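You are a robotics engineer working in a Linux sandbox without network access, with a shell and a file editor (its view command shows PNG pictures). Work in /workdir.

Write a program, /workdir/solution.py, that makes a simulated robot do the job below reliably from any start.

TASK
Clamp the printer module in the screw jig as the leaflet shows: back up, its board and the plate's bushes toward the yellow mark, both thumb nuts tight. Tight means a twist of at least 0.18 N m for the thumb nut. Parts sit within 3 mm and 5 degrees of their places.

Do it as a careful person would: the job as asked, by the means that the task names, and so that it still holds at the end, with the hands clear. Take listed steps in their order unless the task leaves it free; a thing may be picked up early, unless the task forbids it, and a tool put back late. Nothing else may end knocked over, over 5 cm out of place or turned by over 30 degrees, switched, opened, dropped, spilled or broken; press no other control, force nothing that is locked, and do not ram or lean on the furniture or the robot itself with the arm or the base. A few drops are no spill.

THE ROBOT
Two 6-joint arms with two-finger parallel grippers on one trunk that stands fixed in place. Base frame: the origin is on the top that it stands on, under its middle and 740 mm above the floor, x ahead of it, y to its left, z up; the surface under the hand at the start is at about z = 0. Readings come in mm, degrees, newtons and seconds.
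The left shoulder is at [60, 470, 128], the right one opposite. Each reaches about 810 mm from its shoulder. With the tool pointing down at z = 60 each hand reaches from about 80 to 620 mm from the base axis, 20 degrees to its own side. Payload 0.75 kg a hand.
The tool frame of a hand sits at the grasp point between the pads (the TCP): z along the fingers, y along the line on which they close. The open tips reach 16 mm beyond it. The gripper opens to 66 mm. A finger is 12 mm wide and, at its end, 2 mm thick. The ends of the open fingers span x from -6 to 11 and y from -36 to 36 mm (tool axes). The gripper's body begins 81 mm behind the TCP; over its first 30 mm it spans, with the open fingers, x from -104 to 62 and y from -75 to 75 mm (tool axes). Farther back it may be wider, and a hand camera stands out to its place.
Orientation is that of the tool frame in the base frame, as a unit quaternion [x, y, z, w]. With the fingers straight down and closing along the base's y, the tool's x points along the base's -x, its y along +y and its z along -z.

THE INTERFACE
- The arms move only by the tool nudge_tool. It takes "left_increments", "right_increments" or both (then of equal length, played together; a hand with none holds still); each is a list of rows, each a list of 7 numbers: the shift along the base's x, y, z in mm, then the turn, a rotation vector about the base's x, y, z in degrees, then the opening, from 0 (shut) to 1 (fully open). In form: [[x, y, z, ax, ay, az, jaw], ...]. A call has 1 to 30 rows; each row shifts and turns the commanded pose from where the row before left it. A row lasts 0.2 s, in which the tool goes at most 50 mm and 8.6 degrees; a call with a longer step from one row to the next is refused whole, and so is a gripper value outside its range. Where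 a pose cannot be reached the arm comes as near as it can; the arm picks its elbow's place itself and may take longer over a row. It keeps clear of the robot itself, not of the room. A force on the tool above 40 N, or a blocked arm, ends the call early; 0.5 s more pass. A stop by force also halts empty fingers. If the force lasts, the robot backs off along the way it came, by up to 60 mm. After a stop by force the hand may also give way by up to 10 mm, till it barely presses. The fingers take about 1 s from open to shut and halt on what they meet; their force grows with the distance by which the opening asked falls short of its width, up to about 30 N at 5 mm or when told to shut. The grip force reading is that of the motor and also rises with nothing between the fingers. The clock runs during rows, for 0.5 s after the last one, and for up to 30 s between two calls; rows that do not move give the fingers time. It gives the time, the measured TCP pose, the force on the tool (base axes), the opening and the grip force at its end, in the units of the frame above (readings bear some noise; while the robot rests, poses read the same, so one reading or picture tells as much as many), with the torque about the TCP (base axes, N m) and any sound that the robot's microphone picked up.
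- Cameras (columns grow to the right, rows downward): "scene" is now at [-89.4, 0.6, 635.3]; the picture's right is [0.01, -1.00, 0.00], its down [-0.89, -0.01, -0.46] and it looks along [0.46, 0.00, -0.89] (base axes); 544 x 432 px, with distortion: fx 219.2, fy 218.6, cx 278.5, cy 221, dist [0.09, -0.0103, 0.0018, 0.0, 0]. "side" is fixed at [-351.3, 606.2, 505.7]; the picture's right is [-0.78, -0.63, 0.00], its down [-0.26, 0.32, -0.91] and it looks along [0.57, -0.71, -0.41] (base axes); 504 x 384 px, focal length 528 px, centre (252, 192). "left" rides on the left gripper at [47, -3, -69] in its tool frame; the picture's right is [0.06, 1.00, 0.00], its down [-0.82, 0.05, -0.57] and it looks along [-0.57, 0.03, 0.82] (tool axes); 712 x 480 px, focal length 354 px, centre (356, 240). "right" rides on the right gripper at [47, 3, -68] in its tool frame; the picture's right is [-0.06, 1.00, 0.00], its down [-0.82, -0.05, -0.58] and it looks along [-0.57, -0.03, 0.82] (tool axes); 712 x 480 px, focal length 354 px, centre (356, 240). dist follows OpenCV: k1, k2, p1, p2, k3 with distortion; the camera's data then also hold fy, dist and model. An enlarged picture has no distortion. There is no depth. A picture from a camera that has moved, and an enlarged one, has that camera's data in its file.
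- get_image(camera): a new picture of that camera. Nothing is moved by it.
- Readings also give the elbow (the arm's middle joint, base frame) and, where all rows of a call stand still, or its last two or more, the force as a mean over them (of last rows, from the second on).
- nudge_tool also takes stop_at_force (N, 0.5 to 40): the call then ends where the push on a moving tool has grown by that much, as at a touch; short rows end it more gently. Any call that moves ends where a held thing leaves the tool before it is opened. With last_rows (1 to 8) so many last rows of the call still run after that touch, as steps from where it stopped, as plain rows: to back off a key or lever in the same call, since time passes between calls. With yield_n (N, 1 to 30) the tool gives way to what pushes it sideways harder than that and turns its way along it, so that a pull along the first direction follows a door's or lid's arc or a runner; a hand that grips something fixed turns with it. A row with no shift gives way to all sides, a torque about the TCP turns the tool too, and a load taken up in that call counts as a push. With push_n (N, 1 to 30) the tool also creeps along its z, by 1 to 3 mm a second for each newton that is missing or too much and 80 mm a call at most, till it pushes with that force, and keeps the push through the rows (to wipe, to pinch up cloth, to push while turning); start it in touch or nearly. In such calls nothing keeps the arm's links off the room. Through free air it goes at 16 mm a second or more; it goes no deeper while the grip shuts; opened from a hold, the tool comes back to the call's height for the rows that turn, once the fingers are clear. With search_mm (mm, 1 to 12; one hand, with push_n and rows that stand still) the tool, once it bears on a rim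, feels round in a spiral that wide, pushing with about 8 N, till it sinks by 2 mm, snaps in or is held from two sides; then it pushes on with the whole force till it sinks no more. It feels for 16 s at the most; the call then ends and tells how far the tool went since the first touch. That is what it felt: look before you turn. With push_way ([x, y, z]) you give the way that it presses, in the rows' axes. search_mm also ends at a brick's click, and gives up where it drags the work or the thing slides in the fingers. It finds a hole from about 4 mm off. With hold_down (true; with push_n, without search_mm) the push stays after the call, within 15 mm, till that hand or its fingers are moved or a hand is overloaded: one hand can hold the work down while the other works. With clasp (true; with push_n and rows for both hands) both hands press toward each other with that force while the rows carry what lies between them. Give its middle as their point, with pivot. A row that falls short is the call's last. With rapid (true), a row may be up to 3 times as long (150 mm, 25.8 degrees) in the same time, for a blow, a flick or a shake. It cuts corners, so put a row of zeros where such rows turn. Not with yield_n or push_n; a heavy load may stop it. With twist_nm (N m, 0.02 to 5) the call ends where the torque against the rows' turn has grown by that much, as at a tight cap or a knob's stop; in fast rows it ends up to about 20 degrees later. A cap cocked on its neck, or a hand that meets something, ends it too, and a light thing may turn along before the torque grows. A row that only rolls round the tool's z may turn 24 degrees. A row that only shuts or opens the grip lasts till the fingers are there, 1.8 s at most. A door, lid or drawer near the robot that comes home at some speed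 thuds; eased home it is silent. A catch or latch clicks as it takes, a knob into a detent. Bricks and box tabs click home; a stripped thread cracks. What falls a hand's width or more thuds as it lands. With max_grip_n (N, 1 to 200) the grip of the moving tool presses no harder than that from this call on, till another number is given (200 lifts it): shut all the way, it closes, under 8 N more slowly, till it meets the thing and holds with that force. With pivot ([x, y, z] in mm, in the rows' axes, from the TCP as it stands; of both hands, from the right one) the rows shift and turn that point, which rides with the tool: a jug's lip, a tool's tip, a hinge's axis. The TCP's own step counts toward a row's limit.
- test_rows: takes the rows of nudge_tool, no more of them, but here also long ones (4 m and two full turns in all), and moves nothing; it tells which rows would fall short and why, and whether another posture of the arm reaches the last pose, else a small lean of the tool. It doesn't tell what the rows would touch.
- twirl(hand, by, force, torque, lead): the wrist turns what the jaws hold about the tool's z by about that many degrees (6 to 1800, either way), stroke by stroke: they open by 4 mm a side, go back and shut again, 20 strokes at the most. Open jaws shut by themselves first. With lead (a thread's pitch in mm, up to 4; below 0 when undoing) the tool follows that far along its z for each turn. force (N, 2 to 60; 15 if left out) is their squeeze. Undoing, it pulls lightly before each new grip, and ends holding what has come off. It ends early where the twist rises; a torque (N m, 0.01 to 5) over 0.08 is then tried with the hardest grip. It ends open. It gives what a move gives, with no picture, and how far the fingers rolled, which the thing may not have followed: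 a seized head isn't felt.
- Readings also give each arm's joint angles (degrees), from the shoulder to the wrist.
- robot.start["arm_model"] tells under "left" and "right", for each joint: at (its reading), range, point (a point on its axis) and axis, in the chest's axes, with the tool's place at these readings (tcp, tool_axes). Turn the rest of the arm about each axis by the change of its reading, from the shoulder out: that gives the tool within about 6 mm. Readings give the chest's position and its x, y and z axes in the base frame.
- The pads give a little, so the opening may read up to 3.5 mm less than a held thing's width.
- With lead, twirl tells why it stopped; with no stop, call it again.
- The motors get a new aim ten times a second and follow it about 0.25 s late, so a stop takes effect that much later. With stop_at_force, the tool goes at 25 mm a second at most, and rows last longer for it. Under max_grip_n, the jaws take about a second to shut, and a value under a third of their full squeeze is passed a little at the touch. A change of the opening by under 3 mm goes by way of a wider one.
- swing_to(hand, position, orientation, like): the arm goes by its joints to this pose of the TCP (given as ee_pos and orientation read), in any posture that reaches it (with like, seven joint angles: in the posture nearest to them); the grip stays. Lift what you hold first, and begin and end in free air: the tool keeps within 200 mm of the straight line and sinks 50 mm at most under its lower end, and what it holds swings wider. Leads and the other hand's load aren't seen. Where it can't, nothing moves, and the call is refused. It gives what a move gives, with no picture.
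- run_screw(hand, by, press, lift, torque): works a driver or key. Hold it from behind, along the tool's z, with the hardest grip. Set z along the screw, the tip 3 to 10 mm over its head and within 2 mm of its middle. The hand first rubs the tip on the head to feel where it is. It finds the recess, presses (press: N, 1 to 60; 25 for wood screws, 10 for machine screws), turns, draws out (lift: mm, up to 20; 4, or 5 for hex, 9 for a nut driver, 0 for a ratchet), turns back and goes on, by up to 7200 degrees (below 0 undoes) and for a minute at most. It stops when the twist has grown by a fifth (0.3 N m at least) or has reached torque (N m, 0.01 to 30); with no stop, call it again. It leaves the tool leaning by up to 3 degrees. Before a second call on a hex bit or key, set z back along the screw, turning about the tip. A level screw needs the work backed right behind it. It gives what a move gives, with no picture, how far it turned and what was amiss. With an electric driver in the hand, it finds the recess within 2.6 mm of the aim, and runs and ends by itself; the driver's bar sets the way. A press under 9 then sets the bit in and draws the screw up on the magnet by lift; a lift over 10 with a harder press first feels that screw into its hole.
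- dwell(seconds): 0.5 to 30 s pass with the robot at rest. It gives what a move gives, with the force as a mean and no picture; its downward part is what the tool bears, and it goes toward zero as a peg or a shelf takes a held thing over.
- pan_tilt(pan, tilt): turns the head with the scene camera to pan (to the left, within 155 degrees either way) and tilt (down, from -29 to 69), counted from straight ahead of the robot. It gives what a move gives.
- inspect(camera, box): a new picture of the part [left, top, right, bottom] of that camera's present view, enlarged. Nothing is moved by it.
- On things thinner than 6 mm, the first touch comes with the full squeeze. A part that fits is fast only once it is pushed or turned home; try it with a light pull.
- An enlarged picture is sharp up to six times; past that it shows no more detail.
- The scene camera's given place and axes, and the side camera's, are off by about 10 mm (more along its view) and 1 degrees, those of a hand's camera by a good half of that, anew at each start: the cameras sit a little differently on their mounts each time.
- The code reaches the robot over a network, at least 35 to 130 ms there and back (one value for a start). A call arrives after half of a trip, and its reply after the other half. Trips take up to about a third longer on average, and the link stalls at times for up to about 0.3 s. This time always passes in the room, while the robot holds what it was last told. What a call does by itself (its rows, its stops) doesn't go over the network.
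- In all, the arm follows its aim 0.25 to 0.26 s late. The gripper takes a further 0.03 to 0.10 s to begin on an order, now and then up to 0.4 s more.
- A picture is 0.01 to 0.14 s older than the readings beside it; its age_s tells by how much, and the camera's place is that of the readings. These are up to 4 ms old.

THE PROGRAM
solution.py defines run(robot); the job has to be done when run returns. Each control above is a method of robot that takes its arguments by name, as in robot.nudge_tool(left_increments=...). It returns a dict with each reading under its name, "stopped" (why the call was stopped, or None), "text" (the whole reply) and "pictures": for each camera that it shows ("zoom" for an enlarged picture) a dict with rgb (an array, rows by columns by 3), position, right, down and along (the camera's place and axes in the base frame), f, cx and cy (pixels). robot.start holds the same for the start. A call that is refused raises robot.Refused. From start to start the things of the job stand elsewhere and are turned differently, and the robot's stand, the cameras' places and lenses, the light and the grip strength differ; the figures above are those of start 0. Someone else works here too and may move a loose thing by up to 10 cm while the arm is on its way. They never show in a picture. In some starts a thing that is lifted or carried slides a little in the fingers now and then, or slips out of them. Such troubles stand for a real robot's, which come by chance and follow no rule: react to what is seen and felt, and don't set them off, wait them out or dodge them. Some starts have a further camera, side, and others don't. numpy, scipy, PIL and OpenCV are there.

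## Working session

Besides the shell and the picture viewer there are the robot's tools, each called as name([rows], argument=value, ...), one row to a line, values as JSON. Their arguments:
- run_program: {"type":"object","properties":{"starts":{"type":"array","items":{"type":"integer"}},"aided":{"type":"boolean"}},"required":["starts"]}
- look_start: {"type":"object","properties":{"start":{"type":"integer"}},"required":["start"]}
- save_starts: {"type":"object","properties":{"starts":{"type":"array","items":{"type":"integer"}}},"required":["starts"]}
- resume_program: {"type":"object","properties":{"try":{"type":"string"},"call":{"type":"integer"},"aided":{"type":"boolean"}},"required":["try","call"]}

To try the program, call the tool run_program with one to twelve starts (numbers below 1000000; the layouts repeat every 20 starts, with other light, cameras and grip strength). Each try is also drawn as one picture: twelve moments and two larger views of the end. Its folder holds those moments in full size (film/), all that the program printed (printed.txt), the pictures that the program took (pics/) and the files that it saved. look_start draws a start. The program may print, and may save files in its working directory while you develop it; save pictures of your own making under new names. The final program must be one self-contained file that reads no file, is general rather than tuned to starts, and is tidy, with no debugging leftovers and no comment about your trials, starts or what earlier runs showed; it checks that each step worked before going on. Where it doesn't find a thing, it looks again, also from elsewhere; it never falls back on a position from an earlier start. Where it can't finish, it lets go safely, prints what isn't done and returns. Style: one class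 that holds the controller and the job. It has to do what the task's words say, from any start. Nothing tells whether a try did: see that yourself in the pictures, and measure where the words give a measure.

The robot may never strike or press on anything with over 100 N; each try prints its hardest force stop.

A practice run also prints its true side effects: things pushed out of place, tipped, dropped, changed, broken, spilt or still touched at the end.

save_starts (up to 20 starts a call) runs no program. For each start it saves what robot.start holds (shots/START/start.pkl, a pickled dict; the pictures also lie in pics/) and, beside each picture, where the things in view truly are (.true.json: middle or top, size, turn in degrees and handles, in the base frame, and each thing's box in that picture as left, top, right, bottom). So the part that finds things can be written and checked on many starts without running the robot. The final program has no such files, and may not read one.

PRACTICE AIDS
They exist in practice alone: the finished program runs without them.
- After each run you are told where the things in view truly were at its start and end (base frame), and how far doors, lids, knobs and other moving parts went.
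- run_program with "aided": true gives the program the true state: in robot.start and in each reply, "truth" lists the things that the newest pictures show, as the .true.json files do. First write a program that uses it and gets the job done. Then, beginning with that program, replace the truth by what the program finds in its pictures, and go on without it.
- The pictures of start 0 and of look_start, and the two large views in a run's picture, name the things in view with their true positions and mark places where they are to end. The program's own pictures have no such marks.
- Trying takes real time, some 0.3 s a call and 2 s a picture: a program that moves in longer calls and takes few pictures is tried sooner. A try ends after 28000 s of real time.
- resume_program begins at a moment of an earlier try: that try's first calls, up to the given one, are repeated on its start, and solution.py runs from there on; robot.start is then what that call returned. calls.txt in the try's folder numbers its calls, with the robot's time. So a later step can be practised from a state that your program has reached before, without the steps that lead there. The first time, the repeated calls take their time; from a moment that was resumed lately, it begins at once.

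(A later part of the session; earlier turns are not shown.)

```bash
cd /workdir; cat src/c_job.py | sed -n 420,850p
```

```text
        self.drive(hand, [arm.angles + lag + share * turn for share in (0.3, 0.7, 1, 1)])

    def wound(self, hand):
        """How far the hand's aim is rolled about its z, in degrees."""
        return self.arms[hand].sense * np.degrees(self.arms[hand].aim[5])

    def roll(self, hand, to, pace, **options):
        """Rolls the hand about its z, by so many degrees a row, till it is wound so far. Whether it got there."""
        arm, by = self.arms[hand], to - self.wound(hand)
        rows = int(abs(by) / pace) + 1
        row = np.r_[0, 0, 0, chain(arm, arm.aim)[0][:3, 2] * by / rows]
        return self.nudge(hand, [row] * rows, np.r_[arm.aim[:5], arm.sense * np.radians(to)], **options)

    def ease(self, hand):
        """Takes the strain off the joints, which their friction then holds where they are."""
        arm = self.arms[hand]
        self.drive(hand, [arm.angles + self.lags(hand, arm.angles).mean(0)] * 2)

    # ------------------------------------------------------------ planning

    def clearance(self, target, opening, without):
        """How far the hand at this pose stays from everything but this thing."""
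        points = apply(target, hand_points(opening))
        gaps = [gap_to(self.model(name), apply(inv(self.where(name)), points)) for name in ("jig", "leaflet") + LOOSE
                if name in self.within and name != without]
        return min(gaps + [gap_to(ROBOT, points), points[:, 2].min() + 3])

    def strain(self, hand, target, opening, without):
        """A cost for working at this pose: it grows with a straight elbow, a wound-up wrist and things nearby."""
        key = hand, opening, without, tuple(target.round(3).flat)
        if key not in self.strains:
            gap = self.clearance(target, opening, without)
            low = self.posture(hand, target) if gap > -6 else None
            high = None if low is None else self.posture(hand, target @ pose((0, 0, -28)), 20)
            self.strains[key] = np.inf if high is None else (
                max(0, 55 - np.degrees(min(low[2], high[2]))) / 10 + (low[5] / 2.4) ** 4 + max(0, 8 - gap) ** 2 / 20)
        return self.strains[key]

    def plan(self, name, at, frame, places, options):
        """The cheapest move that takes a thing from this pose to one of the places in the frame."""
        kind, base, best = kind_of(name), self.where(frame), SimpleNamespace(cost=np.inf)
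        for hand in HANDS:
            for grasp, cost in options:
                cost += sum(move.hand == hand and move.grasp is grasp for move in self.failed)
                if cost < best.cost:
                    cost += self.strain(hand, at @ grasp, kind.opening, name)
                for place in places:
                    if cost >= best.cost:
                        break
                    total = cost + self.strain(hand, base @ place @ grasp, kind.width + 6, name) * (1.5 if frame else 1)
                    if total < best.cost:
                        best = SimpleNamespace(cost=total, hand=hand, name=name, grasp=grasp, frame=frame, place=place)
        return best

    def spots(self, name):
        """Poses for a thing on free mat, where both hands reach best."""
        mat = cv2.medianBlur(self.masks["mat"].astype(np.uint8), 5)
        free = cv2.distanceTransform(mat, cv2.DIST_L2, 5) * GRID > np.hypot(*kind_of(name).size) / 2 + 18
        reach = np.max([np.linalg.norm(TABLE - arm.points[1, :2], axis=2) for arm in self.arms.values()], 0)
        reach[~free | (np.linalg.norm(TABLE, axis=2) < 125)] = np.inf
        found = []
        while len(found) < 3 and np.isfinite(reach.min()):
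            found.append(TABLE[np.unravel_index(reach.argmin(), reach.shape)])
            reach[np.linalg.norm(TABLE - found[-1], axis=2) < 50] = np.inf
        return [level(*spot, 0, turn) for spot in found for turn in range(0, 360, 45)]

    def next_move(self):
        """The move that brings the next part to the jig, or first to where a hand can take it there."""
        left = [name for name in LOOSE if name not in self.done]
        kind, self.strains = kind_of(left[0]), {}
        if left[0] in NUTS:
            studs = [[stud @ level(0, 0, 0, turn) for turn in range(0, 360, 30)] for stud in kind.places
                     if all(stud[0, 3] != place[0, 3] for place in self.done.values())]
            choices = [list(zip(order, studs)) for order in (left, left[::-1])[:len(left)]]
        else:
            choices = [[(left[0], kind.places)]]
        for name in ["jig"] + [name for name, _ in choices[0]]:
            if name not in self.within:
                raise RuntimeError(f"the {name} is not to be seen")
        plans = [[(self.plan(name, self.where(name), "jig", places, kind.grasps), name, places)
                  for name, places in choice] for choice in choices]
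        direct, name, places = min(min(plans, key=lambda plan: sum(min(move.cost, 2 * RELAY) for move, _, _ in plan)),
                                   key=lambda entry: entry[0].cost)
        if direct.cost < RELAY:
            return direct
        self.look_round()
        spots = self.spots(name)
        onward = [self.plan(name, spot, "jig", places, kind.grasps).cost for spot in spots]
        spots = [spot for spot, cost in zip(spots, onward) if cost < min(min(onward) + 1, direct.cost - RELAY / 2)]
        relay = self.plan(name, self.where(name), None, spots, kind.grasps + kind.lifts)
        if min(relay.cost, direct.cost) > 4 * RELAY:
            raise RuntimeError(f"no hand can take the {name} to the jig")
        return relay if relay.cost + RELAY / 2 < direct.cost else direct

    # ------------------------------------------------------------ handling

    def above(self, move, height, back=0.0):
        """The tool's pose on its way to a grasp, so far from it and so far to the camera's side."""
        aside = kind_of(move.name).slant * min(height, 26)
        return self.where(move.name) @ pose((0, aside, 0)) @ move.grasp @ pose((back, 0, -height))

    def look_over(self, move):
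        """Brings the open hand down toward a thing, looking at it on the way."""
        hand, name = move.hand, move.name
        self.park(HANDS[hand == "left"])
        self.arms[hand].opening, self.move = kind_of(name).opening, move
        for height, back in ((130, 35), (65, 20), (30, 0)):
            target = self.feasible(hand, self.above(move, height, back))
            (self.go if height < 100 else self.travel)(hand, target, 1.5 + height / 25)
            view = self.picture(hand)
            if not self.follow_up(view, name):
                raise RuntimeError(f"the {name} is not where it was")
            if np.linalg.norm(self.where(name, "jig")[:2, 3]) < 80:
                self.sight(view, "jig")

    def pick(self, move):
        """Takes the thing that the hand is over, and lifts it a little."""
        hand, name = move.hand, move.name
        self.go(hand, self.above(move, 25), 1.4, 3, 15)
        target = self.above(move, 0)
        for allowed in (6, 3.5, 3.5):
            left = self.step(hand, target, 8, free=False)
            if left[2] < -allowed:
                raise RuntimeError(f"the fingers do not get round the {name}")
            if np.linalg.norm(left[:3] * (1, 1, 0.5)) < 1.5:
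                break
        self.ease(hand)
        move.origin = self.where(name)
        self.hang(name, hand, spread(1.2, 1.5))
        self.grip(hand, 0)
        self.go(hand, raised(self.where(hand), 25), 3, 1, 12)
        self.check_hold(move, self.picture(hand))

    def holds(self, move):
        """Whether the fingers have shut on something as wide as the thing."""
        arm = self.arms[move.hand]
        return arm.opening == 0 and abs(arm.width - kind_of(move.name).width) < 7

    def check_hold(self, move, view):
        """Makes sure that the thing is still in the hand; the estimate follows it if it has slid."""
        self.loosen(move.name, spread(0.3, 0.4))
        pads = adjoint(self.where(move.hand, move.name) @ pose(TIP * 0.6))
        slacks = pads @ SLID @ pads.T, SHIFTED
        if not (self.holds(move) and any(self.follow_up(view, move.name, slack) for slack in slacks)):
            raise RuntimeError(f"the {move.name} is not in the hand as it should be")

    def look_down(self, move):
        """A look at the held thing and the jig."""
        view = self.picture(move.hand)
        self.check_hold(move, view)
        self.sight(view, "jig")
        if "plate" in self.done:
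            self.sight(view, "plate")

    def over(self, move, up=0.0, across=(0, 0)):
        """The tool's pose that brings the held thing above its place."""
        return raised(self.where(move.frame) @ move.place @ self.where(move.hand, move.name), up, across)

    def height(self, move):
        return self.where(move.name, move.frame)[2, 3] - move.place[2, 3]

    def lookouts(self, move, up):
        """Two shifts from above a thing's place from which the camera sees most of the jig past the held thing."""
        hand, rated = move.hand, []
        mount = self.where(hand + " camera", hand)
        others = [(self.model(hand), inv(mount)), (self.model(move.name), self.where(move.name, hand + " camera"))]
        for across in [(reach * np.cos(a), reach * np.sin(a)) for reach in (40, 80) for a in np.arange(8) * np.pi / 4]:
            at = self.over(move, up, across)
            if self.posture(hand, at) is not None and self.clearance(at, 66, move.name) > 8:
                fixed = [(self.model(other), inv(at @ mount) @ self.where(other)) for other in self.done]
                line = outline(self.arms[hand].lens, JIG, inv(at @ mount) @ self.where("jig"), others + fixed, step=12)
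                extent = np.linalg.det(np.cov(line.points[:, :2].T)) ** 0.25 if len(line.points) > 8 else 0
                rated.append((len(line.points) * extent / (1 + np.hypot(*across) / 200), across))
        rated = [across for _, across in sorted(rated, reverse=True)]
        return [a for a in rated if np.hypot(*np.subtract(a, rated[0])) > 60][:1] + rated[:1]

    def approach(self, move):
        """Brings the held thing over its place in the jig, by way of looks from around it."""
        up = max(STUD_TOP + 16 - move.place[2, 3], 26)
        for n, across in enumerate(self.lookouts(move, up) + [(0, 0)]):
            (self.go if n else self.travel)(move.hand, self.feasible(move.hand, self.over(move, up, across)), 4)
            self.look_down(move)

    def trim(self, move, up, shift):
        """Turns the wrist's joints till the shoulder alone will bring the held thing to this height over its place."""
        last, share = np.zeros(3), np.ones(3)
        for _ in range(8):
            at, slope = self.between(move.frame, move.name)
            miss = twist(inv(at) @ raised(move.place, up, shift)) * (1, 1, 1, 1, 1, move.name not in NUTS)
            turn = np.linalg.solve(slope[[0, 1, 2, 5], SLOT[move.hand]][:, [1, 3, 4, 5]], miss[[0, 1, 2, 5]])[1:]
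            turn *= np.abs(turn) > np.radians((0.11, 0.1, 0.25))
            if not turn.any():
                break
            last, share = turn, np.where(turn * last < 0, share / 2, share)
            self.jog(move.hand, np.r_[0, 0, 0, share * turn])

    def dip(self, move, by):
        """Lowers the held thing a little by the shoulder alone, or lifts it."""
        self.jog(move.hand, np.eye(6)[1] * by / -self.locate(move.name)[1][2, SLOT[move.hand]][1])

    def lower(self, move, up, push=1.0):
        """Lowers the held thing to this height. Whether it got there before the shoulder's aim led by push degrees."""
        arm = self.arms[move.hand]
        for _ in range(14):
            gap, aside = self.height(move) - up, (self.where(move.name, move.frame) - move.place)[:2, 3]
            strain = (arm.aim - arm.angles - self.lags(move.hand, arm.angles)[1])[1]
            if gap < 0.5 or strain > np.radians(push) or np.hypot(*aside) > 6:
                break
            self.dip(move, min(gap + 0.5, 4))
        return gap < 0.5

    def seat(self, move):
        """Lowers the held thing straight till it bears on its place."""
        height = self.height(move)
        for up in np.linspace(height, 2, int(height / 8) + 2)[1:] if height > 4 else ():
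            if self.step(move.hand, self.over(move, up), 8, free=False)[2] < -5:
                break
        self.lower(move, -5)

    def slide_in(self, move):
        """Lowers the held thing past the rim and on to its place. Whether it got there."""
        if not self.lower(move, kind_of(move.name).entry - 3.5):
            return False
        self.seat(move)
        return self.height(move) < 3

    def catch_thread(self, move):
        """Sets the held nut on its stud and turns it. Whether it then holds against a light pull."""
        self.lower(move, kind_of(move.name).entry - 3.5, push=0.3)
        self.roll(move.hand, STROKE, 12, twist_nm=TIGHT)
        height = self.height(move)
        self.dip(move, -7)
        return self.holds(move) and self.height(move) < height + 2.5

    def insert(self, move):
        """Leads the held thing into its place; where it meets a rim, lifts it, looks again and tries beside."""
        entry = kind_of(move.name).entry
        for shift in [(0, 0)] * 3 + [(0.8 * np.cos(a), 0.8 * np.sin(a)) for a in np.arange(4) * 2.4]:
            self.go(move.hand, self.over(move, entry + 5), 1.6, 3, 15)
            self.look_down(move)
            self.trim(move, entry, shift)
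            if (self.catch_thread if move.name in NUTS else self.slide_in)(move):
                return
            self.ease(move.hand)
        raise RuntimeError(f"the {move.name} does not go into its place")

    def stroke(self, move):
        """Takes a nut on its stud afresh and turns it on. Whether it has come tight."""
        hand, name = move.hand, move.name
        self.grip(hand, 41)
        self.roll(hand, -STROKE, 20)
        for up in (0,) if self.arms[hand].aim_known else (TRAVEL - move.place[2, 3] - 20, 22, 0):
            view = self.picture(hand)
            for other in ("jig", "plate", name):
                self.sight(view, other)
            at = self.where(hand, "jig")
            turn = np.degrees(np.arctan2(-at[1, 0], -at[0, 0]))
            target = level(*move.place[:2, 3], move.place[2, 3] + max(self.height(move), 0) + 20 + up, turn) @ DOWN
            self.go(hand, self.feasible(hand, self.where("jig") @ target), 2 + up / 5, 3, 10)
        self.ease(hand)
        self.grip(hand, 0)
        if not self.holds(move):
            del self.done[name]
            raise RuntimeError(f"the {name} is not on its stud")
        start = self.wound(hand)
        stopped = not self.roll(hand, STROKE, 12, twist_nm=TIGHT)
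        self.within[name] = raised(self.within[name], PITCH * (start - self.wound(hand)) / 360)
        self.loosen(name, spread((0, 0, 0.3), 0))
        if not stopped:
            self.arms[hand].drags.append(self.twisting(hand))
        tight = stopped and self.height(move) < 2 and self.bears_twist(move)
        self.ease(hand)
        return tight

    def twisting(self, hand):
        """The torque with which the hand turns clockwise, its own friction included."""
        return -self.reading(hand)[:3, 2] @ self.reply[hand + "_torque"]

    def bears_twist(self, move):
        """Whether the held nut stands up to a slow further turn, beyond the drag felt while it ran free."""
        for _ in range(4):
            self.roll(move.hand, self.wound(move.hand) + 5, 3)
            if self.twisting(move.hand) > TIGHT + np.mean(self.arms[move.hand].drags or [0.1]):
                return True
        return False

    def tighten(self, move):
        """Runs a nut that is on its thread down, stroke by stroke, till it is tight."""
        for _ in range(12):
            if self.stroke(move):
                self.tight.add(move.name)
                break
        self.grip(move.hand, kind_of(move.name).opening)
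        self.rise(move.hand)
        if move.name not in self.tight:
            raise RuntimeError(f"the {move.name} does not come tight")

    def release(self, move):
        """Eases off, opens and draws the hand up."""
        self.ease(move.hand)
        self.hang(move.name, move.frame, spread(0.7, 0.7))
        self.grip(move.hand, kind_of(move.name).opening)
        self.rise(move.hand)

    def set_down(self, move):
        """Puts the held thing on the table."""
        self.travel(move.hand, self.feasible(move.hand, self.over(move, 25)))
        self.seat(move)
        self.release(move)
        at = self.where(move.name)
        self.put(move.name, None, level(*at[:2, 3], 0, np.degrees(np.arctan2(at[1, 0], at[0, 0]))), ON_TABLE)

    def accept(self, name):
        """Whether a part sits well within the allowance of a place of its own; if so, it counts as done."""
        allowed = min(1.4 + 0.4 * self.tries[name], 2.8)
        for place in kind_of(name).places if name not in NUTS else ():
            off = twist(inv(place) @ self.where(name, "jig"))
            if np.hypot(*off[:2]) < allowed and off[2] < 2.8 and np.degrees(np.linalg.norm(off[3:])) < 1.6 * allowed:
                self.hang(name, "jig", spread(0, 0))
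                self.done[name] = place
        return name in self.done

    def install(self, move):
        """Puts the held part in its place in the jig, and looks at how it sits."""
        hand, name = move.hand, move.name
        self.approach(move)
        self.insert(move)
        self.release(move)
        self.tries[name] += 1
        view = self.picture(hand)
        self.sight(view, "jig")
        self.loosen(name, spread((1.5, 1.5, 1), (1, 1, 2)))
        if not self.follow_up(view, name):
            raise RuntimeError(f"the {name} is not to be seen in its place")
        self.accept(name)

    def screw_on(self, move):
        """Starts the held nut on its stud, with the wrist wound back, and tightens it."""
        arm = self.arms[move.hand]
        wound = arm.sense * np.degrees(solve(arm, self.over(move), arm.rest)[5])
        move.place = move.place @ level(0, 0, 0, wound + 100)
        self.approach(move)
        self.insert(move)
        self.ease(move.hand)
        height = kind_of(move.name).entry - 1.7
        self.put(move.name, "jig", raised(move.place, height), spread((0.2, 0.2, 0.5), 0.3))
        self.done[move.name] = move.place
        self.tighten(move)

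    # ------------------------------------------------------------ the job

    def let_go(self):
        """After a setback: puts a held thing down on the table, and frees the hand."""
        move = self.move
        if move is None:
            return
        if self.parent.get(move.name) == move.hand and self.holds(move):
            self.rise(move.hand)
            grasp, self.strains = self.where(move.hand, move.name), {}
            flat = abs(move.origin[2, 3]) < 3 and move.origin[2, 2] > 0.998
            move.frame, move.place = None, move.origin if flat else min(
                self.spots(move.name) + [move.origin], key=lambda at: self.strain(move.hand, at @ grasp, 66, move.name))
            self.set_down(move)
        else:
            self.ease(move.hand)
            self.grip(move.hand, kind_of(move.name).opening)
            self.rise(move.hand)

    def advance(self):
        """Does the next step of the job."""
        if any(name in self.done and name not in self.tight for name in NUTS):
            move = self.move
            at = self.where("jig") @ move.place @ move.grasp
            self.travel(move.hand, self.feasible(move.hand, raised(at, TRAVEL - at[2, 3])), 6)
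            self.arms[move.hand].aim_known = False
            self.tighten(move)
            return
        move = self.next_move()
        self.look_over(move)
        if self.accept(move.name):
            self.rise(move.hand)
            return
        self.pick(move)
        (self.set_down if move.frame is None else self.screw_on if move.name in NUTS else self.install)(move)

    def review(self):
        """With the hands clear, looks over the jig. Gives what is not done."""
        undone = [f"the {name} is not in the jig" for name in LOOSE if name not in self.done]
        undone += [f"the {name} is not tight" for name in NUTS if name in self.done and name not in self.tight]
        try:
            self.let_go()
            self.look_round()
        except (RuntimeError, self.robot.Refused) as trouble:
            return undone + [f"the hands may not be clear: {trouble}"]
        if self.done:
            view = self.close_view(apply(self.where("jig"), (0, 0, 30)))
            self.sight(view, "jig")
            showing = [name for name in self.done if name != "module" or "plate" not in self.done]
            undone += [f"the {name} is not to be seen in its place" for name in showing if not self.sight(view, name)]
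        return undone

    def work(self):
        """Does step after step; after a setback it frees the hand, looks round again and goes on."""
        setbacks, upset = 0, True
        for _ in range(40):
            if len(self.tight) == len(NUTS) or setbacks == 12:
                break
            try:
                if upset:
                    self.let_go()
                    self.survey()
                for hand in [hand for hand in HANDS if not self.arms[hand].calibrated]:
                    self.calibrate(hand)
                self.advance()
                upset = False
            except (RuntimeError, self.robot.Refused) as trouble:
                print("Setback:", trouble)
                setbacks, upset = setbacks + 1, True
                self.failed += [self.move] if self.move else []
        undone = self.review()
        print("Not done: " + "; ".join(undone) if undone else "The module is clamped and both nuts are tight.")


def run(robot):
    Job(robot).work()
```

```bash
cd /workdir; cat src/a_vis.py
```

```text
"""Clamps the printer module in the screw jig: nest, module, guide plate, two thumb nuts."""
from contextlib import suppress
from types import SimpleNamespace

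import cv2
import numpy as np
from scipy.spatial import ConvexHull
from scipy.spatial.transform import Rotation


# ---------------------------------------------------------------- poses (4 x 4, mm and radians)

def pose(shift=(0, 0, 0), turn=(0, 0, 0)):
    """A pose from a shift and a rotation vector."""
    t = np.eye(4)
    t[:3, :3] = cv2.Rodrigues(np.array(turn, float))[0]
    t[:3, 3] = shift
    return t


def level(x, y, z, yaw=0.0):
    """An upright pose, turned by yaw degrees."""
    return pose((x, y, z), (0, 0, np.radians(yaw)))


def inv(t):
    out = np.eye(4)
    out[:3, :3] = t[:3, :3].T
    out[:3, 3] = -t[:3, :3].T @ t[:3, 3]
    return out


def twist(t):
    """The shift and the rotation vector of a pose."""
    return np.r_[t[:3, 3], Rotation.from_matrix(t[:3, :3]).as_rotvec()]


def apply(t, points):
    return np.asarray(points, float) @ t[:3, :3].T + t[:3, 3]


def adjoint(t):
    """Carries a small motion from the frame t into the frame that t is given in."""
    out = np.zeros((6, 6))
    out[:3, :3] = out[3:, 3:] = t[:3, :3]
    out[:3, 3:] = np.cross(t[:3, 3], t[:3, :3].T).T
    return out


def spread(mm, degrees):
    """A covariance of a pose from standard deviations, one or three each."""
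    return np.diag(np.r_[np.broadcast_to(mm, 3), np.radians(np.broadcast_to(degrees, 3))] ** 2)


# ---------------------------------------------------------------- shapes, made of convex bodies

COLOURS = {"mat": (55, 130, 140), "steel": (185, 190, 195), "brown": (165, 112, 68), "red": (200, 65, 58),
           "yellow": (215, 185, 45), "black": (42, 44, 48), "white": (230, 232, 232), "bore": (105, 80, 15),
           "grey": (105, 110, 114), "mixed": (0, 0, 0)}
MAT, MIXED = 0, len(COLOURS) - 1


def tint(rgb):
    """Colour as warmth, greenness and lightness, which change little with the light."""
    rgb = np.asarray(rgb, np.float32)
    r, g, b = rgb[..., 0], rgb[..., 1], rgb[..., 2]
    total = r + g + b + 45
    return np.stack([(r - b) / total, (g - (r + b) / 2) / total, 0.22 * np.log(total)], -1)


TINTS = tint(list(COLOURS.values()))


def box(colour, xs, ys, zs, bevel=0.0, holes=()):
    """A block, with a bevel round its top and upright holes (x, y, radius)."""
    rings = [(0, zs[0]), (0, zs[1] - bevel), (bevel, zs[1])]
    return colour, [(x, y, z) for b, z in rings for x in (min(xs) + b, max(xs) - b)
                    for y in (min(ys) + b, max(ys) - b)], holes


def disc(colour, x, y, radius, zs, bevel=0.0, holes=(), sides=24):
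    angles = np.arange(sides) * 2 * np.pi / sides
    rings = [(radius, zs[0]), (radius, zs[1] - bevel), (radius - bevel, zs[1])]
    k = 2 / (1 + np.cos(np.pi / sides))
    return colour, [(x + k * r * np.cos(a), y + k * r * np.sin(a), z) for r, z in rings for a in angles], holes


def bar(colour, xs, profile):
    """A prism along x, from the corners (y, z) of its profile."""
    return colour, [(x, y, z) for x in xs for y, z in profile], ()


def arc(y, z, radius, degrees):
    return [(y + radius * np.cos(a), z + radius * np.sin(a)) for a in np.radians(degrees)]


def shape(*bodies):
    """The planes, edges and rims of convex bodies, each given as colour, corners and holes."""
    planes, edges, rims = [], [], []
    for n, (_, corners, holes) in enumerate(bodies):
        hull = ConvexHull(np.unique(np.round(corners, 6), axis=0))
        faces = hull.equations
        planes.append(faces[np.unique(faces.round(3), axis=0, return_index=True)[1]])
        for i, (triangle, beside) in enumerate(zip(hull.simplices, hull.neighbors)):
            for k, j in enumerate(beside):
                if i < j and faces[i, :3] @ faces[j, :3] < 0.99999:
                    edges.append(np.r_[hull.points[np.delete(triangle, k)].ravel(), faces[i, :3], faces[j, :3], n])
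        for x, y, radius in holes:
            for z in (hull.min_bound[2], hull.max_bound[2]):
                for a in np.arange(32) * np.pi / 16:
                    c, s = np.cos(a), np.sin(a)
                    rims.append((x + radius * c, y + radius * s, z, -s, c, 0, n, radius * np.pi / 16))
    return SimpleNamespace(planes=planes, edges=np.array(edges), rims=np.reshape(rims, (-1, 8)),
                           colours=np.array([list(COLOURS).index(body[0]) for body in bodies]),
                           corners=np.vstack([body[1] for body in bodies]), holes=[body[2] for body in bodies])


def cast(model, at, rays):
    """Depth and colour of what rays from the camera meet first on a shape that is at this pose."""
    eye, rays = inv(at)[:3, 3], np.float32(at[:3, :3].T @ rays.T)
    nearness, colour = np.full(rays.shape[1], 1e-9, np.float32), np.full(rays.shape[1], MAT)
    for planes, own, holes in zip(model.planes, model.colours, model.holes):
        gaps = planes[:, :3] @ eye + planes[:, 3] + 1e-9
        crossing = np.float32(planes[:, :3] / -gaps[:, None]) @ rays
        enter, leave = crossing[gaps > 0].min(0, initial=1), crossing[gaps < 0].max(0, initial=1e-9)
        hit = (enter > leave) & (enter > nearness)
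        for x, y, radius in holes:
            ends = [np.hypot(*((eye[:2] - (x, y))[:, None] + rays[:2, hit] / end[hit])) for end in (enter, leave)]
            hit[hit] = np.maximum(*ends) > radius
        nearness[hit], colour[hit] = enter[hit], own
    return 1 / nearness, colour


# ---------------------------------------------------------------- pictures

def prepare(picture):
    """A picture without distortion, with its tints and the camera's pose as given."""
    rgb, f, centre = np.asarray(picture["rgb"]), picture["f"], np.array([picture["cx"], picture["cy"]], float)
    if picture.get("dist") is not None:
        lens = np.array([[f, 0, centre[0] - 0.5], [0, picture.get("fy", f), centre[1] - 0.5], [0, 0, 1]])
        ideal = lens.copy()
        ideal[1, 1] = f
        rgb = cv2.undistort(rgb, lens, np.array(picture["dist"], float), None, ideal)
    given = np.eye(4)
    given[:3, :3] = Rotation.from_matrix(np.c_[picture["right"], picture["down"], picture["along"]]).as_matrix()
    given[:3, 3] = picture["position"]
    smooth = cv2.GaussianBlur(rgb.astype(np.float32), (0, 0), 0.6)
    return SimpleNamespace(rgb=smooth, tints=tint(smooth), f=f, centre=centre - 0.5, given=given,
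                           size=np.array(rgb.shape[1::-1]))


def project(view, points):
    return view.centre + view.f * points[..., :2] / np.maximum(points[..., 2:], 1.0)


def rays_of(view, pixels):
    return np.c_[(pixels - view.centre) / view.f, np.ones(len(pixels))]


def sample(image, pixels):
    pixels = pixels.astype(np.float32)
    return cv2.remap(image, pixels[..., 0], pixels[..., 1], cv2.INTER_LINEAR, borderMode=cv2.BORDER_REPLICATE)


def outline(view, model, at, others=(), step=4.0):
    """Points of a shape, in its own frame, where the view must show a border between two colours."""
    eye = inv(at)[:3, 3]
    e = model.edges
    e = e[np.sum((e[:, :3] - eye) * e[:, 6:9], 1) * np.sum((e[:, :3] - eye) * e[:, 9:12], 1) < 0]
    run = e[:, 3:6] - e[:, :3]
    length = np.linalg.norm(run, axis=1)
    pitch = step * max(apply(at, model.corners)[:, 2].mean(), 40) / view.f
    marks = np.arange(pitch / 2, length.sum(), pitch)
    k = np.searchsorted(np.cumsum(length), marks)
    rims = model.rims[::max(1, int(pitch / model.rims[0, 7]))] if len(model.rims) else model.rims
    points = np.r_[e[k, 3:6] - run[k] * ((np.cumsum(length)[k] - marks) / length[k])[:, None], rims[:, :3]]
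    along = np.r_[run[k] / length[k, None], rims[:, 3:6]]
    own = model.colours[np.r_[e[k, 12], rims[:, 6]].astype(int)]

    seen = apply(at, points)
    pixels = project(view, seen)
    keep = (seen[:, 2] > 15) & np.all((pixels > 4) & (pixels < view.size - 5), 1) & (own != MIXED)
    points, along, own, seen, pixels = points[keep], along[keep], own[keep], seen[keep], pixels[keep]
    normals = (project(view, apply(at, points + 0.05 * along)) - pixels)[:, ::-1] * (1, -1)
    normals /= np.linalg.norm(normals, axis=1)[:, None] + 1e-12

    rays = rays_of(view, (pixels[:, None] + normals[:, None] * np.c_[[-2.5, -0.4, 0.4, 2.5]]).reshape(-1, 2))
    depth, colour = cast(model, at, rays)
    mine = colour != MAT
    for other, there in others:
        d, c = cast(other, there, rays)
        mine &= d >= depth
        colour, depth = np.where(d < depth, c, colour), np.minimum(d, depth)
    colour, depth, mine = colour.reshape(-1, 4), depth.reshape(-1, 4), mine.reshape(-1, 4)
    flip = colour[:, 1] != own
    for table in (colour, depth, mine):
        table[flip] = table[flip, ::-1]
    normals[flip] *= -1
    keep = ((colour[:, 0] == own) & (colour[:, 1] == own) & mine[:, 1] & (colour[:, 2] == colour[:, 3])
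            & (colour[:, 2] != own) & (colour[:, 2] != MIXED) & (depth[:, 2] > seen[:, 2] - 2)
            & (depth[:, 1] > seen[:, 2] - 8))
    change = TINTS[colour[keep, 2]] - TINTS[own[keep]]
    return SimpleNamespace(points=points[keep], normals=normals[keep], inside=own[keep], outside=colour[keep, 2],
                           change=change / np.sum(change ** 2, 1)[:, None])


def borders(view, line, at, reach):
    """Where the picture shows each point's border, within reach pixels, and whether it shows one."""
    pixels = project(view, apply(at, line.points))
    half = int(2 * reach) + 8
    offsets = np.arange(-half, half + 1) / 2
    spots = pixels[:, None] + line.normals[:, None] * offsets[:, None]
    sideways = line.normals[:, None, ::-1] * (1, -1)
    rgb = sum(sample(view.rgb, spots + k * sideways) for k in (-1, 0, 1)) / 3
    profile = np.sum(tint(rgb) * line.change[:, None], 2)
    rise = profile[:, 8:] - profile[:, :-8]
    sharp = np.linalg.norm(rgb[:, 2:] - rgb[:, :-2], axis=2)
    before, peak, after = sharp[:, 2:-4], sharp[:, 3:-3], sharp[:, 4:-2]
    offsets = offsets[4:-4]
    score = np.clip(rise, 0, 0.7) * np.sqrt(peak) * np.exp(-0.5 * (offsets / reach) ** 2)
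    score *= (peak >= before) & (peak > after) & (rise > 0.15) & (peak > 4)
    rows, best = np.arange(len(pixels)), score.argmax(1)
    a, b, c = before[rows, best], peak[rows, best], after[rows, best]
    shift = offsets[best] + 0.25 * (a - c) / np.minimum(a - 2 * b + c, -1e-6)
    found = score[rows, best] > 0
    return pixels + line.normals * np.where(found, shift, 0)[:, None], found


def fit(view, model, guess, doubt, others=(), reach=12, start=None):
    """The pose of a shape in the camera's frame that fits the picture's borders, with its information.

    doubt is the covariance of guess in the shape's frame; others are shapes and poses that may hide it."""
    at, prior = guess if start is None else start, np.linalg.inv(doubt)
    result = SimpleNamespace(at=at, support=0.0, count=0)
    for span in [r for r in (24, 12, 6) if r <= reach] + [4, 2.5]:
        line = outline(view, model, at, others, step=6.0 if span > 4 else 4.0)
        if len(line.points) < 8:
            return result
        target, found = borders(view, line, at, span)
        for scale in (span / 2, span / 3, span / 5, span / 6):
            seen = apply(at, line.points)
            miss = np.sum((target - project(view, seen)) * line.normals, 1)
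            pull = np.c_[line.normals, -np.sum(line.normals * seen[:, :2], 1) / seen[:, 2]]
            pull = pull * (view.f / seen[:, 2:]) @ at[:3, :3]
            slope = np.c_[pull, np.cross(line.points, pull)]
            weight = found / (1 + (miss / scale) ** 2) ** 2 / (3 * scale) ** 2
            info = slope.T * weight @ slope
            step = np.linalg.solve(info + prior, slope.T @ (weight * miss) - prior @ twist(inv(guess) @ at))
            at = at @ pose(step[:3], step[3:])
    good = found & (np.abs(miss) < 1.5)
    share, worth = np.minimum(1, 30 / np.bincount(line.inside)[line.inside]), min(1, 80 / len(good))
    return SimpleNamespace(at=at, info=worth * info, pull=worth * (info + prior) @ twist(inv(guess) @ at),
                           support=np.average(good, weights=share), count=int(good.sum()))


def rough(view, model, guess, doubt, others=()):
    """The pose, among many drawn from the doubt about guess, that brings the outline nearest to its borders."""
    chance, best, cloud = np.random.default_rng(0), np.zeros(6), 2 * doubt
    for _ in range(4):
        line = outline(view, model, guess @ pose(best[:3], best[3:]), others, step=9.0)
        if len(line.points) < 8:
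            break
        draws = np.r_[[best], chance.multivariate_normal(best, cloud, 700)]
        moved = line.points @ Rotation.from_rotvec(draws[:, 3:]).as_matrix().transpose(0, 2, 1) + draws[:, None, :3]
        pixels = project(view, apply(guess, moved))
        scatter = np.median(np.linalg.norm(pixels - pixels[0], axis=2))
        if scatter < 3:
            break
        gap = np.clip(scatter / 4, 2, 14)
        blurred = cv2.GaussianBlur(view.tints, (0, 0), gap / 2)
        rise = sample(blurred, pixels + gap * line.normals) - sample(blurred, pixels - gap * line.normals)
        order = np.argsort(-np.clip(np.sum(rise * line.change, 2), -0.3, 0.8).mean(1))
        best, cloud = draws[order[0]], np.cov(draws[order[:25]].T) + 0.03 * cloud
    return guess @ pose(best[:3], best[3:])


def colours_in(rgb, shown=True):
    """For each colour, where a picture shows it."""
    hue, strength, light = cv2.split(cv2.cvtColor(rgb, cv2.COLOR_RGB2HSV))
    mat = shown & (hue > 150) & (hue < 215) & (strength > 0.12)
    usual = np.median(light[mat]) if mat.any() else 128
    masks = {"mat": mat & ((strength > 0.4) | (light > 0.9 * usual)),
             "white": (strength < 0.25) & (light > 0.9 * usual),
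             "black": (strength < 0.45) & (light < 0.9 * usual),
             "red": ((hue > 340) | (hue < 14)) & (strength > 0.3),
             "brown": (hue > 14) & (hue < 42) & (strength > 0.2),
             "yellow": (hue > 42) & (hue < 90) & (strength > 0.2) & (light > 0.6 * usual)}
    return {colour: (mask & shown).astype(np.float32) for colour, mask in masks.items()}


def matches(view, camera, model, spot, attitudes, floor):
    """For each attitude, the pose near the spot in which a shape's colours cover the view's best; the best first."""
    middle = (model.corners.min(0) + model.corners.max(0)) / 2
    radius = np.linalg.norm(model.corners - middle, axis=1).max()
    seen, half = apply(inv(camera), spot), 30 + int(30 * min(1, 50 / radius))
    cell = view.f * radius / seen[2] / 29
    grid = project(view, seen) + cell * np.dstack(np.mgrid[-half:half + 1, -half:half + 1][::-1])
    masks = {colour: sample(cv2.GaussianBlur(mask, (0, 0), cell / 3), grid)
             for colour, mask in colours_in(view.rgb).items()}
    masks["steel"], masks["mixed"] = masks["white"], (1 - masks["mat"]) / 2
    merits = {n: 1.5 * masks.get(colour, masks["mixed"]) - 0.5 * masks["mat"] - 0.5
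              for n, colour in enumerate(COLOURS) if n in model.colours}

    def stand(attitude, pixel):
        ray = camera[:3, :3] @ rays_of(view, pixel[None])[0]
        height = floor + model.corners[:, 2].min() - apply(attitude, model.corners - middle)[:, 2].min()
        return pose(camera[:3, 3] + ray * (height - camera[2, 3]) / ray[2]) @ attitude @ pose(-middle)

    rays, found = rays_of(view, grid[half - 30:half + 31, half - 30:half + 31].reshape(-1, 2)), []
    for attitude in attitudes:
        stencil = cast(model, inv(camera) @ stand(attitude, grid[half, half]), rays)[1].reshape(61, 61)
        score = sum(cv2.matchTemplate(merit, np.float32(stencil == n), cv2.TM_CCORR) for n, merit in merits.items())
        _, best, _, (column, row) = cv2.minMaxLoc(score)
        found.append((best, stand(attitude, grid[row + 30, column + 30])))
    return [at for best, at in sorted(found, key=lambda entry: -entry[0]) if best > 0]


GRID = 3.0
TABLE = np.stack(np.meshgrid(np.arange(-60, 660, GRID), np.arange(-600, 600, GRID), indexing="ij"), -1)


def table_colours(view, camera):
    """For each colour, the points of the table's grid where the view shows it."""
    seen = apply(inv(camera), np.dstack([TABLE, np.full(TABLE.shape[:2], 10.0)]))
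    pixels = project(view, seen)
    return colours_in(sample(view.rgb, pixels),
                      (seen[..., 2] > 20) & np.all((pixels > 0) & (pixels < view.size - 1), 2))


def patches(masks, colour, size, front=False):
    """Middles and turns of patches of this colour and size with mat round them, or in front, the likeliest first."""
    apart = (masks["mat"] + 1 - masks[colour]) / 2
    half = int(np.hypot(*size) / 2 / GRID) + 7
    offsets = GRID * np.dstack(np.mgrid[-half:half + 1, -half:half + 1])
    turns, scores = np.arange(-30, 31, 2) if front else np.arange(-90, 90, 6) if size[0] != size[1] else [0], []
    for turn in turns:
        local = offsets @ level(0, 0, 0, turn)[:2, :2]
        beyond = np.max(np.abs(local) - np.array(size) / 2, 2)
        core, ring = beyond < 0, (beyond > 7) & (beyond < 19) & ((local[..., 0] < -size[0] / 2) | (not front))
        scores.append(cv2.filter2D(masks[colour], -1, core / core.sum(), borderType=cv2.BORDER_CONSTANT)
                      * cv2.filter2D(apart, -1, ring / ring.sum(), borderType=cv2.BORDER_CONSTANT) ** 2)
    score, found = np.max(scores, 0), []
    while len(found) < 4 and score.max() > 0.15:
        cell = np.unravel_index(score.argmax(), score.shape)
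        found.append((*TABLE[cell], turns[np.argmax([s[cell] for s in scores])]))
        score[np.linalg.norm(TABLE - TABLE[cell], axis=2) < size[0]] = 0
    return found
```

```bash
cd /workdir; cat src/b_things.py src/z_dev.py
```

```text
# ---------------------------------------------------------------- the things (z up from the foot, y toward the mark)

SIDES = (-1, 1)
STUD, BED, POST_TOP, STUD_TOP = 58.0, 12.0, 49.5, 62.0

JIG = shape(
    box("steel", (-89.4, 89.4), (-59.45, 59.45), (11.3, 11.5)),
    box("yellow", (-65.1, 65.1), (44.4, 57.5), (12.7, 12.8)),
    box("mixed", (-65.1, 65.1), (57.5, 60), (11, 12.8)),
    *[("grey", [(80 * s + 4.5 * np.sin(a), 50 * r + 4.5 * np.cos(a), z) for a in np.arange(6) * np.pi / 3
                for z in (BED, 14.3)], ()) for s in SIDES for r in SIDES],
    *[disc("grey", STUD * s, 0, 6.05, (BED, 44)) for s in SIDES],
    *[disc("mixed", STUD * s, 0, radius, zs, sides=12) for s in SIDES
      for radius, zs in ((6.05, (44, POST_TOP)), (3, (POST_TOP, STUD_TOP)))])

NEST = shape(
    box("brown", (-70, 70), (-34.85, 34.85), (0, 4.5), holes=[(STUD * s, 0, 6.9) for s in SIDES]),
    *[box("brown", (37.5 * s, 49.8 * s), (-34.85, 34.85), (4.5, 20.3), 1.7) for s in SIDES],
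    *[box("brown", (24 * s, 39.5 * s), (31.2 * r, 34.85 * r), (4.5, 20.3), 1.5) for s in SIDES for r in SIDES])

CHEEK = [(-20, 2), (-27.7, 7.3), (-27.9, 15.9), (-21.7, 27.1), (-13, 32), (10.9, 32), (12.8, 25), (14, 2)]
MODULE = shape(
    bar("black", (-31, 31), arc(-5.9, 10.5, 21.7, range(40, 191, 10))),
    *[bar("black", (31 * s, 32.9 * s), CHEEK) for s in SIDES],
    box("black", (-28.4, 31.1), (12, 29.1), (4, 22.6)),
    box("black", (-35.9, -31.2), (16.1, 25.9), (9, 19.1)),
    box("steel", (-28.8, 28.8), (13.7, 15.7), (23.3, 23.8)),
    box("steel", (30.6, 34.3), (16.5, 27.3), (20.7, 23.4)),
    *[disc("yellow", 21 * s, 22.5, 2.2, (22.7, 22.8), sides=16) for s in SIDES],
    bar("yellow", (-35.8, -35.5), arc(-4, 15.1, 10, range(0, 360, 20))),
    box("white", (8, 13.9), (19.6, 26), (22.8, 25.3)),
    box("white", (-13.4, -10), (20, 22.2), (23.6, 23.9)),
    box("white", (14.1, 19.9), (31, 34), (26.5, 30.9)),
    bar("brown", (-8.2, 2.1), [(28.5, 14), (33.1, 23.8), (34.4, 30.1)]),
    *[box("mixed", *sizes) for sizes in (
        ((-35.4, 35.5), (-20, 29), (0, 8.5)), ((-33, 33), (-27.5, -18), (0, 6)), ((-35, 35.5), (-20, 11), (8, 19)),
        ((-30.5, 30.5), (9.5, 13), (22, 26)), ((-31.2, -28.4), (12, 28.2), (4, 22.3)),
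        ((31.1, 36), (16, 27), (8, 18)), ((11, 17), (28.5, 33), (19, 27)))])

PLATE = shape(
    box("red", (-70, 70), (-16, 31), (0, 6.1), holes=[(STUD * s, 0, 3.5) for s in SIDES]),
    box("black", (-15.6, 15.6), (-6.6, 6.6), (6.1, 22), 1.2),
    *[disc("steel", 21 * s, 22.55, 4.85, (6.1, 10)) for s in SIDES])

NUT = shape(disc("yellow", 0, 0, 13.9, (5.5, 16), 0.3, sides=32), disc("bore", 0, 0, 3, (16, 16.1)),
            disc("mixed", 0, 0, 7, (0, 5.5), sides=12))

LEAFLET = shape(("white", [(x, y, z) for x, z in ((-10, 0), (115, 270), (190, 0)) for y in (-220, 220)], ()))
ROBOT = shape(("black", [(x - 0.15 * z, y, z) for x, y, z in disc("black", 0, 0, 48, (0, 600), sides=12)[1]], ()),
              *[disc("black", 60, 470 * s, 105, (0, 130), sides=12) for s in SIDES])

DOWN = pose(turn=(0, np.pi, 0))
TIP = np.array([3.4, 0, 16])


def fingers(width):
    """The fingers in the tool's frame at this opening."""
    wedge = ([(x, y, 16) for x in (-1.5, 8.4) for y in (-0.1, 1.67)]
             + [(x, y, -30) for x in (-18.2, 17.4) for y in (4.55, 22.4)])
    root = [(x, y, -24) for x in (-17, 17) for y in (3, 21)] + [(x, y, -55) for x in (-28, 30) for y in (6, 34)]
    return shape(*[(colour, [(x, s * (width / 2 + y), z) for x, y, z in corners], ())
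                   for s in SIDES for colour, corners in (("black", wedge), ("mixed", root))])


def hand_points(width):
    """Points on the outside of the hand, in the tool's frame, at this opening."""
    tips = [(TIP[0] + x * (5 + 0.28 * up) - 0.08 * up, s * (width / 2 + y), 16 - up) for up in range(0, 71, 7)
            for x in (-1, 0, 1) for y in (0.1 * up, 1.7 + 0.45 * up) for s in SIDES]
    body = [(x, y, z) for x in (-104, -60, -20, 20, 62) for y in (-75, -35, 0, 35, 75) for z in (-81, -135)
            if abs(y) < 40 or abs(x) < 30]
    return np.array(tips + body + [(60, 0, -55), (0, 0, -240)])


def gap_to(model, points):
    """About how far the nearest of these points, in a shape's frame, is from it."""
    return min((planes[:, :3] @ points.T + planes[:, 3:]).max(0).min() for planes in model.planes)


def grasps(tips, turns, leans):
    """Poses of the tool on a thing, each with its cost: tips at a point, turned, leaning about the closing line."""
    return [(level(*tip, turn) @ DOWN @ pose(turn=(0, np.radians(lean), 0)) @ pose(-TIP), abs(lean) / 10)
            for tip in tips for turn in turns for lean in leans]


# colour and size: its patch in a picture from above; width and opening: of the fingers on it and on the way to it;
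# grasps: for putting it in place; lifts: further ones, for only moving it; slant: of the fingers' way down to it;
# places: in the jig; entry: how far above its place it first may touch.
KINDS = {
    "jig": SimpleNamespace(model=JIG, colour="white", size=(180, 120)),
    "nest": SimpleNamespace(
        model=NEST, colour="brown", size=(140, 70), width=11.5, opening=32, slant=0,
        lifts=grasps([(43.7 * s, 0, 9) for s in SIDES], (90, -90), (0, 15, -15, 28, -28)),
        grasps=[grasp for s in SIDES for r in SIDES for lean in (0, 6, 12)
                for grasp in grasps([(43.7 * s, (18.2 - lean / 3) * r, 10)], [90 * r], [lean])],
        places=[level(0, 0, BED), level(0, 0, BED, 180)], entry=POST_TOP - BED),
    "module": SimpleNamespace(
        model=MODULE, colour="black", size=(64, 64), width=58, opening=66, slant=0.17, lifts=[],
        grasps=grasps([(0, 2.3, 9)], (0, 180), (0, 10, -10, 20, -20, 28, -28)),
        places=[level(0, 0, BED + 4.5)], entry=16),
    "plate": SimpleNamespace(
        model=PLATE, colour="red", size=(140, 47), width=30.5, opening=52, slant=0, lifts=[],
        grasps=grasps([(0, 0, 10)], (90, -90), (0, 10, -10, 20, -20)),
        places=[level(0, 0, POST_TOP)], entry=STUD_TOP - POST_TOP),
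    "nut": SimpleNamespace(
        model=NUT, colour="yellow", size=(26, 26), width=27, opening=48, slant=0,
        lifts=grasps([(0, 0, 6)], range(0, 360, 30), (15, -15, 28, -28)),
        grasps=[(level(0, 0, 20, turn) @ DOWN, 0) for turn in range(0, 360, 30)],
        places=[level(STUD * s, 0, POST_TOP + 6) for s in SIDES], entry=STUD_TOP - POST_TOP - 6),
}

UPRIGHT = [level(0, 0, 0, yaw) for yaw in range(0, 360, 10)]
TUMBLED = [level(0, 0, 0, yaw) @ pose(turn=np.radians(tilt) * np.array([np.cos(a), np.sin(a), 0]))
           for tilt in (0, 15, 35, 60, 90, 135, 180) for a in np.arange(8 if tilt % 180 else 1) * np.pi / 4
           for yaw in range(0, 360, 15)]


# ---------------------------------------------------------------- the arm's joints

JOINTS = [0, 1, 3, 4, 5, 6]


def chain(arm, angles):
    """The tool's pose at these joint angles, and how it moves in its own frame with each joint."""
    at, slope = np.eye(4), np.zeros((6, 6))
    for j, (point, axis) in enumerate(zip(arm.points, arm.axes)):
        slope[:3, j], slope[3:, j] = at[:3, :3] @ point + at[:3, 3], at[:3, :3] @ axis
        turn = pose(turn=axis * (angles[j] - arm.rest[j]))
        turn[:3, 3] = point - turn[:3, :3] @ point
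        at = at @ turn
    at = at @ arm.tool
    slope[:3] = np.cross(slope[3:].T, at[:3, 3] - slope[:3].T).T
    return at, np.r_[at[:3, :3].T @ slope[:3], at[:3, :3].T @ slope[3:]]


def solve(arm, target, angles):
    """Joint angles near these that bring the tool to the target, or None if there are none."""
    for _ in range(25):
        at, slope = chain(arm, angles)
        miss = twist(inv(at) @ target)
        if np.abs(miss).max() < 1e-5:
            return (angles + np.pi) % (2 * np.pi) - np.pi
        step = np.linalg.lstsq(slope, miss, rcond=None)[0]
        angles = angles + step / max(1, np.abs(step[:5]).max() / 0.4)
        angles[2] = max(angles[2], 0.25)
    return None


def raised(at, up, across=(0, 0)):
    """A pose after a shift along the base's axes."""
    return pose((*across, up)) @ at


# ================================================================ development only
import pickle, time, traceback
np.set_printoptions(precision=2, suppress=True, linewidth=200)
DEG = np.array([1, 1, 1, 57.3, 57.3, 57.3])


NOTES = DEV = None
import builtins


def print(*a, **k):
    if a and a[0] == "Setback:":
        DEV.note("TROUBLE", *a[1:])
    else:
        builtins.print(*a, **k)


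class Dev(Job):
    def __init__(self, robot):
        global NOTES, DEV
        NOTES, DEV = open("notes.txt", "w"), self
        self.log, self.fits, self.npic, self.ncall, self.truth = [], [], 0, 0, robot.start.get("truth")
        super().__init__(robot)

    def note(self, *a):
        print("[%d|%.0f]" % (self.ncall, self.reply["t"]), *[round(float(x), 2) if isinstance(x, (float, np.floating)) else x for x in a], file=NOTES, flush=True)

    def call(self, control, **k):
        self.ncall += 1
        r = super().call(control, **k)
        self.log.append(dict(n=self.ncall, name=control, k=k, r={a: b for a, b in r.items() if a != "pictures"}))
        if r["stopped"]:
            self.note("STOPPED", r["stopped"])
        extra = [l for l in r["text"].split("\n") if not l.startswith(("left_", "right_", "left joints", "right joints", "chest", "head", "t:", "stop"))]
        if extra:
            self.note(control, extra)
        return r

    def picture(self, camera, part=None):
        self.ncall += 1
        get = self.robot.get_image if part is None else self.robot.inspect
        def spy(**k):
            r = get(**k)
            self.truth = r.get("truth", self.truth)
            return r
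        robot, self.robot = self.robot, SimpleNamespace(get_image=spy, inspect=spy)
        try:
            v = super().picture(camera, part)
        finally:
            self.robot = robot
        v.truth = self.truth
        v.n = self.ncall
        cv2.imwrite("v%03d.jpg" % v.n, v.rgb[..., ::-1].round().astype(np.uint8), [1, 97])
        return v

    def examine(self, view, name, slack=0):
        guess, doubt = self.expect(view.camera, name)[:2]
        s = super().examine(view, name, slack)
        self.fits.append(dict(n=view.n, name=name, camera=view.camera, f=view.f, centre=view.centre, given=view.given, guess=guess, doubt=doubt, seen=s,
                              frames={o: self.where(o, view.camera) for o in list(self.within) + list(HANDS) + [None]}, parent=dict(self.parent),
                              widths={h: a.width for h, a in self.arms.items()}))
        self.fits[-1]["truth"] = view.truth
        if view.camera != "scene camera" or name in self.done or name == "jig" and "nest" in self.done:
            self.note("  see" + "+" * (np.ndim(slack) > 0), name, view.camera[0], "sup", s.support, "n", s.count, "sur", s.surprise, twist(inv(guess) @ s.at) * DEG, "" if s.good else "BAD")
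        return s

    def find(self, name, last):
        t, k = time.time(), len(self.fits)
        ok = super().find(name, last)
        sups = sorted([(round(float(f["seen"].support), 2), f["n"]) for f in self.fits[k:]], reverse=True)
        at = self.where(name) if ok else np.eye(4)
        self.note("FIND", name, ok, at[:3, 3], "tilt %.0f" % np.degrees(np.arccos(min(1, at[2, 2]))), len(sups), sups[:3], "%.1fs" % (time.time() - t), "true", self.true(name.split()[0].replace("nest", "nest")) if name != "module" else [x for x in self.true("module")])
        return ok

    def step(self, hand, target, speed=35, free=True):
        before = self.left_to(hand, target)
        left = super().step(hand, target, speed, free)
        if VERBOSE:
            a = self.arms[hand]
            self.note("    step", hand[0], "%.1f" % np.linalg.norm(before[:3]), "left", left, "lag", np.degrees(a.aim - a.angles), "F", self.reply[hand + "_contact_force"])
        return left

    def nudge(self, hand, rows, aim, **k):
        a = self.arms[hand]; q0, aim0 = a.angles, a.aim
        ok = super().nudge(hand, rows, aim, **k)
        self.log[-1].update(hand=hand, q0=q0, aim0=aim0, q=a.angles, aim=a.aim, habit=a.habit.copy(), opts=k)
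        return ok

    def off(self, move):
        return twist(inv(move.place) @ self.where(move.name, move.frame)) * DEG

    def jog(self, hand, turn):
        super().jog(hand, turn)
        arm = self.arms[hand]
        strain = (arm.aim - arm.angles - self.lags(hand, arm.angles)[1])[1]
        self.note("    dip " if turn[1] else "    trim", np.degrees(turn[[1, 3, 4, 5]]), "->", self.off(self.move), np.degrees(strain), self.reply[hand + "_contact_force"])

    def slide_in(self, move):
        ok = super().slide_in(move)
        self.note("  slid in" if ok else "blocked", self.off(move))
        return ok

    def catch_thread(self, move):
        ok = super().catch_thread(move)
        self.note("  caught" if ok else "blocked", self.off(move))
        return ok

    def twisting(self, hand):
        t = super().twisting(hand)
        self.note("  twist", t, self.height(self.move))
        return t

    def accept(self, name):
        ok = super().accept(name)
        if self.tries[name] and name not in NUTS:
            self.note("placed", name, ok, min([twist(inv(p) @ self.where(name, "jig")) * DEG for p in kind_of(name).places], key=np.linalg.norm))
        return ok

    def true(self, what=""):
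        return [(t["name"].split()[-1], t["centre"], t["yaw"], t["tilt"]) for t in self.truth or () if t["name"].split()[-1] in what.split()]

    def look_down(self, move):
        super().look_down(move)
        self.note("  true", self.true(move.name.split()[0]), "est", self.where(move.name)[:3, 3], "off", self.off(move))

    def grip(self, hand, opening):
        super().grip(hand, opening)
        self.note("grip", hand, opening, "->", self.arms[hand].width, self.reply[hand + "_finger_force"])

    def next_move(self):
        t = time.time()
        m = super().next_move()
        self.note("PLAN", m.name, self.where(m.name)[:3, 3], m.hand, "cost", m.cost, "grasp", m.grasp[:3, 3], m.grasp[:3, 0], "to", m.frame, m.place[:3, 3], "%.1fs" % (time.time() - t))
        return m

    def finish(self):
        print("troubles", [l.split("TROUBLE")[1].strip() for l in open("notes.txt") if "TROUBLE" in l])
        for h, a in self.arms.items():
            self.note(h, "offsets", np.degrees(a.offsets), "mount", twist(inv(a.mount) @ self.within[h + " camera"]) * DEG)
        pickle.dump(dict(log=self.log, fits=self.fits), open("log.pkl", "wb"))


VERBOSE = True


def run(robot):
    job = Dev(robot)
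    try:
        job.work()
    except Exception:
        traceback.print_exc()
        print(traceback.format_exc())
    job.finish()
```

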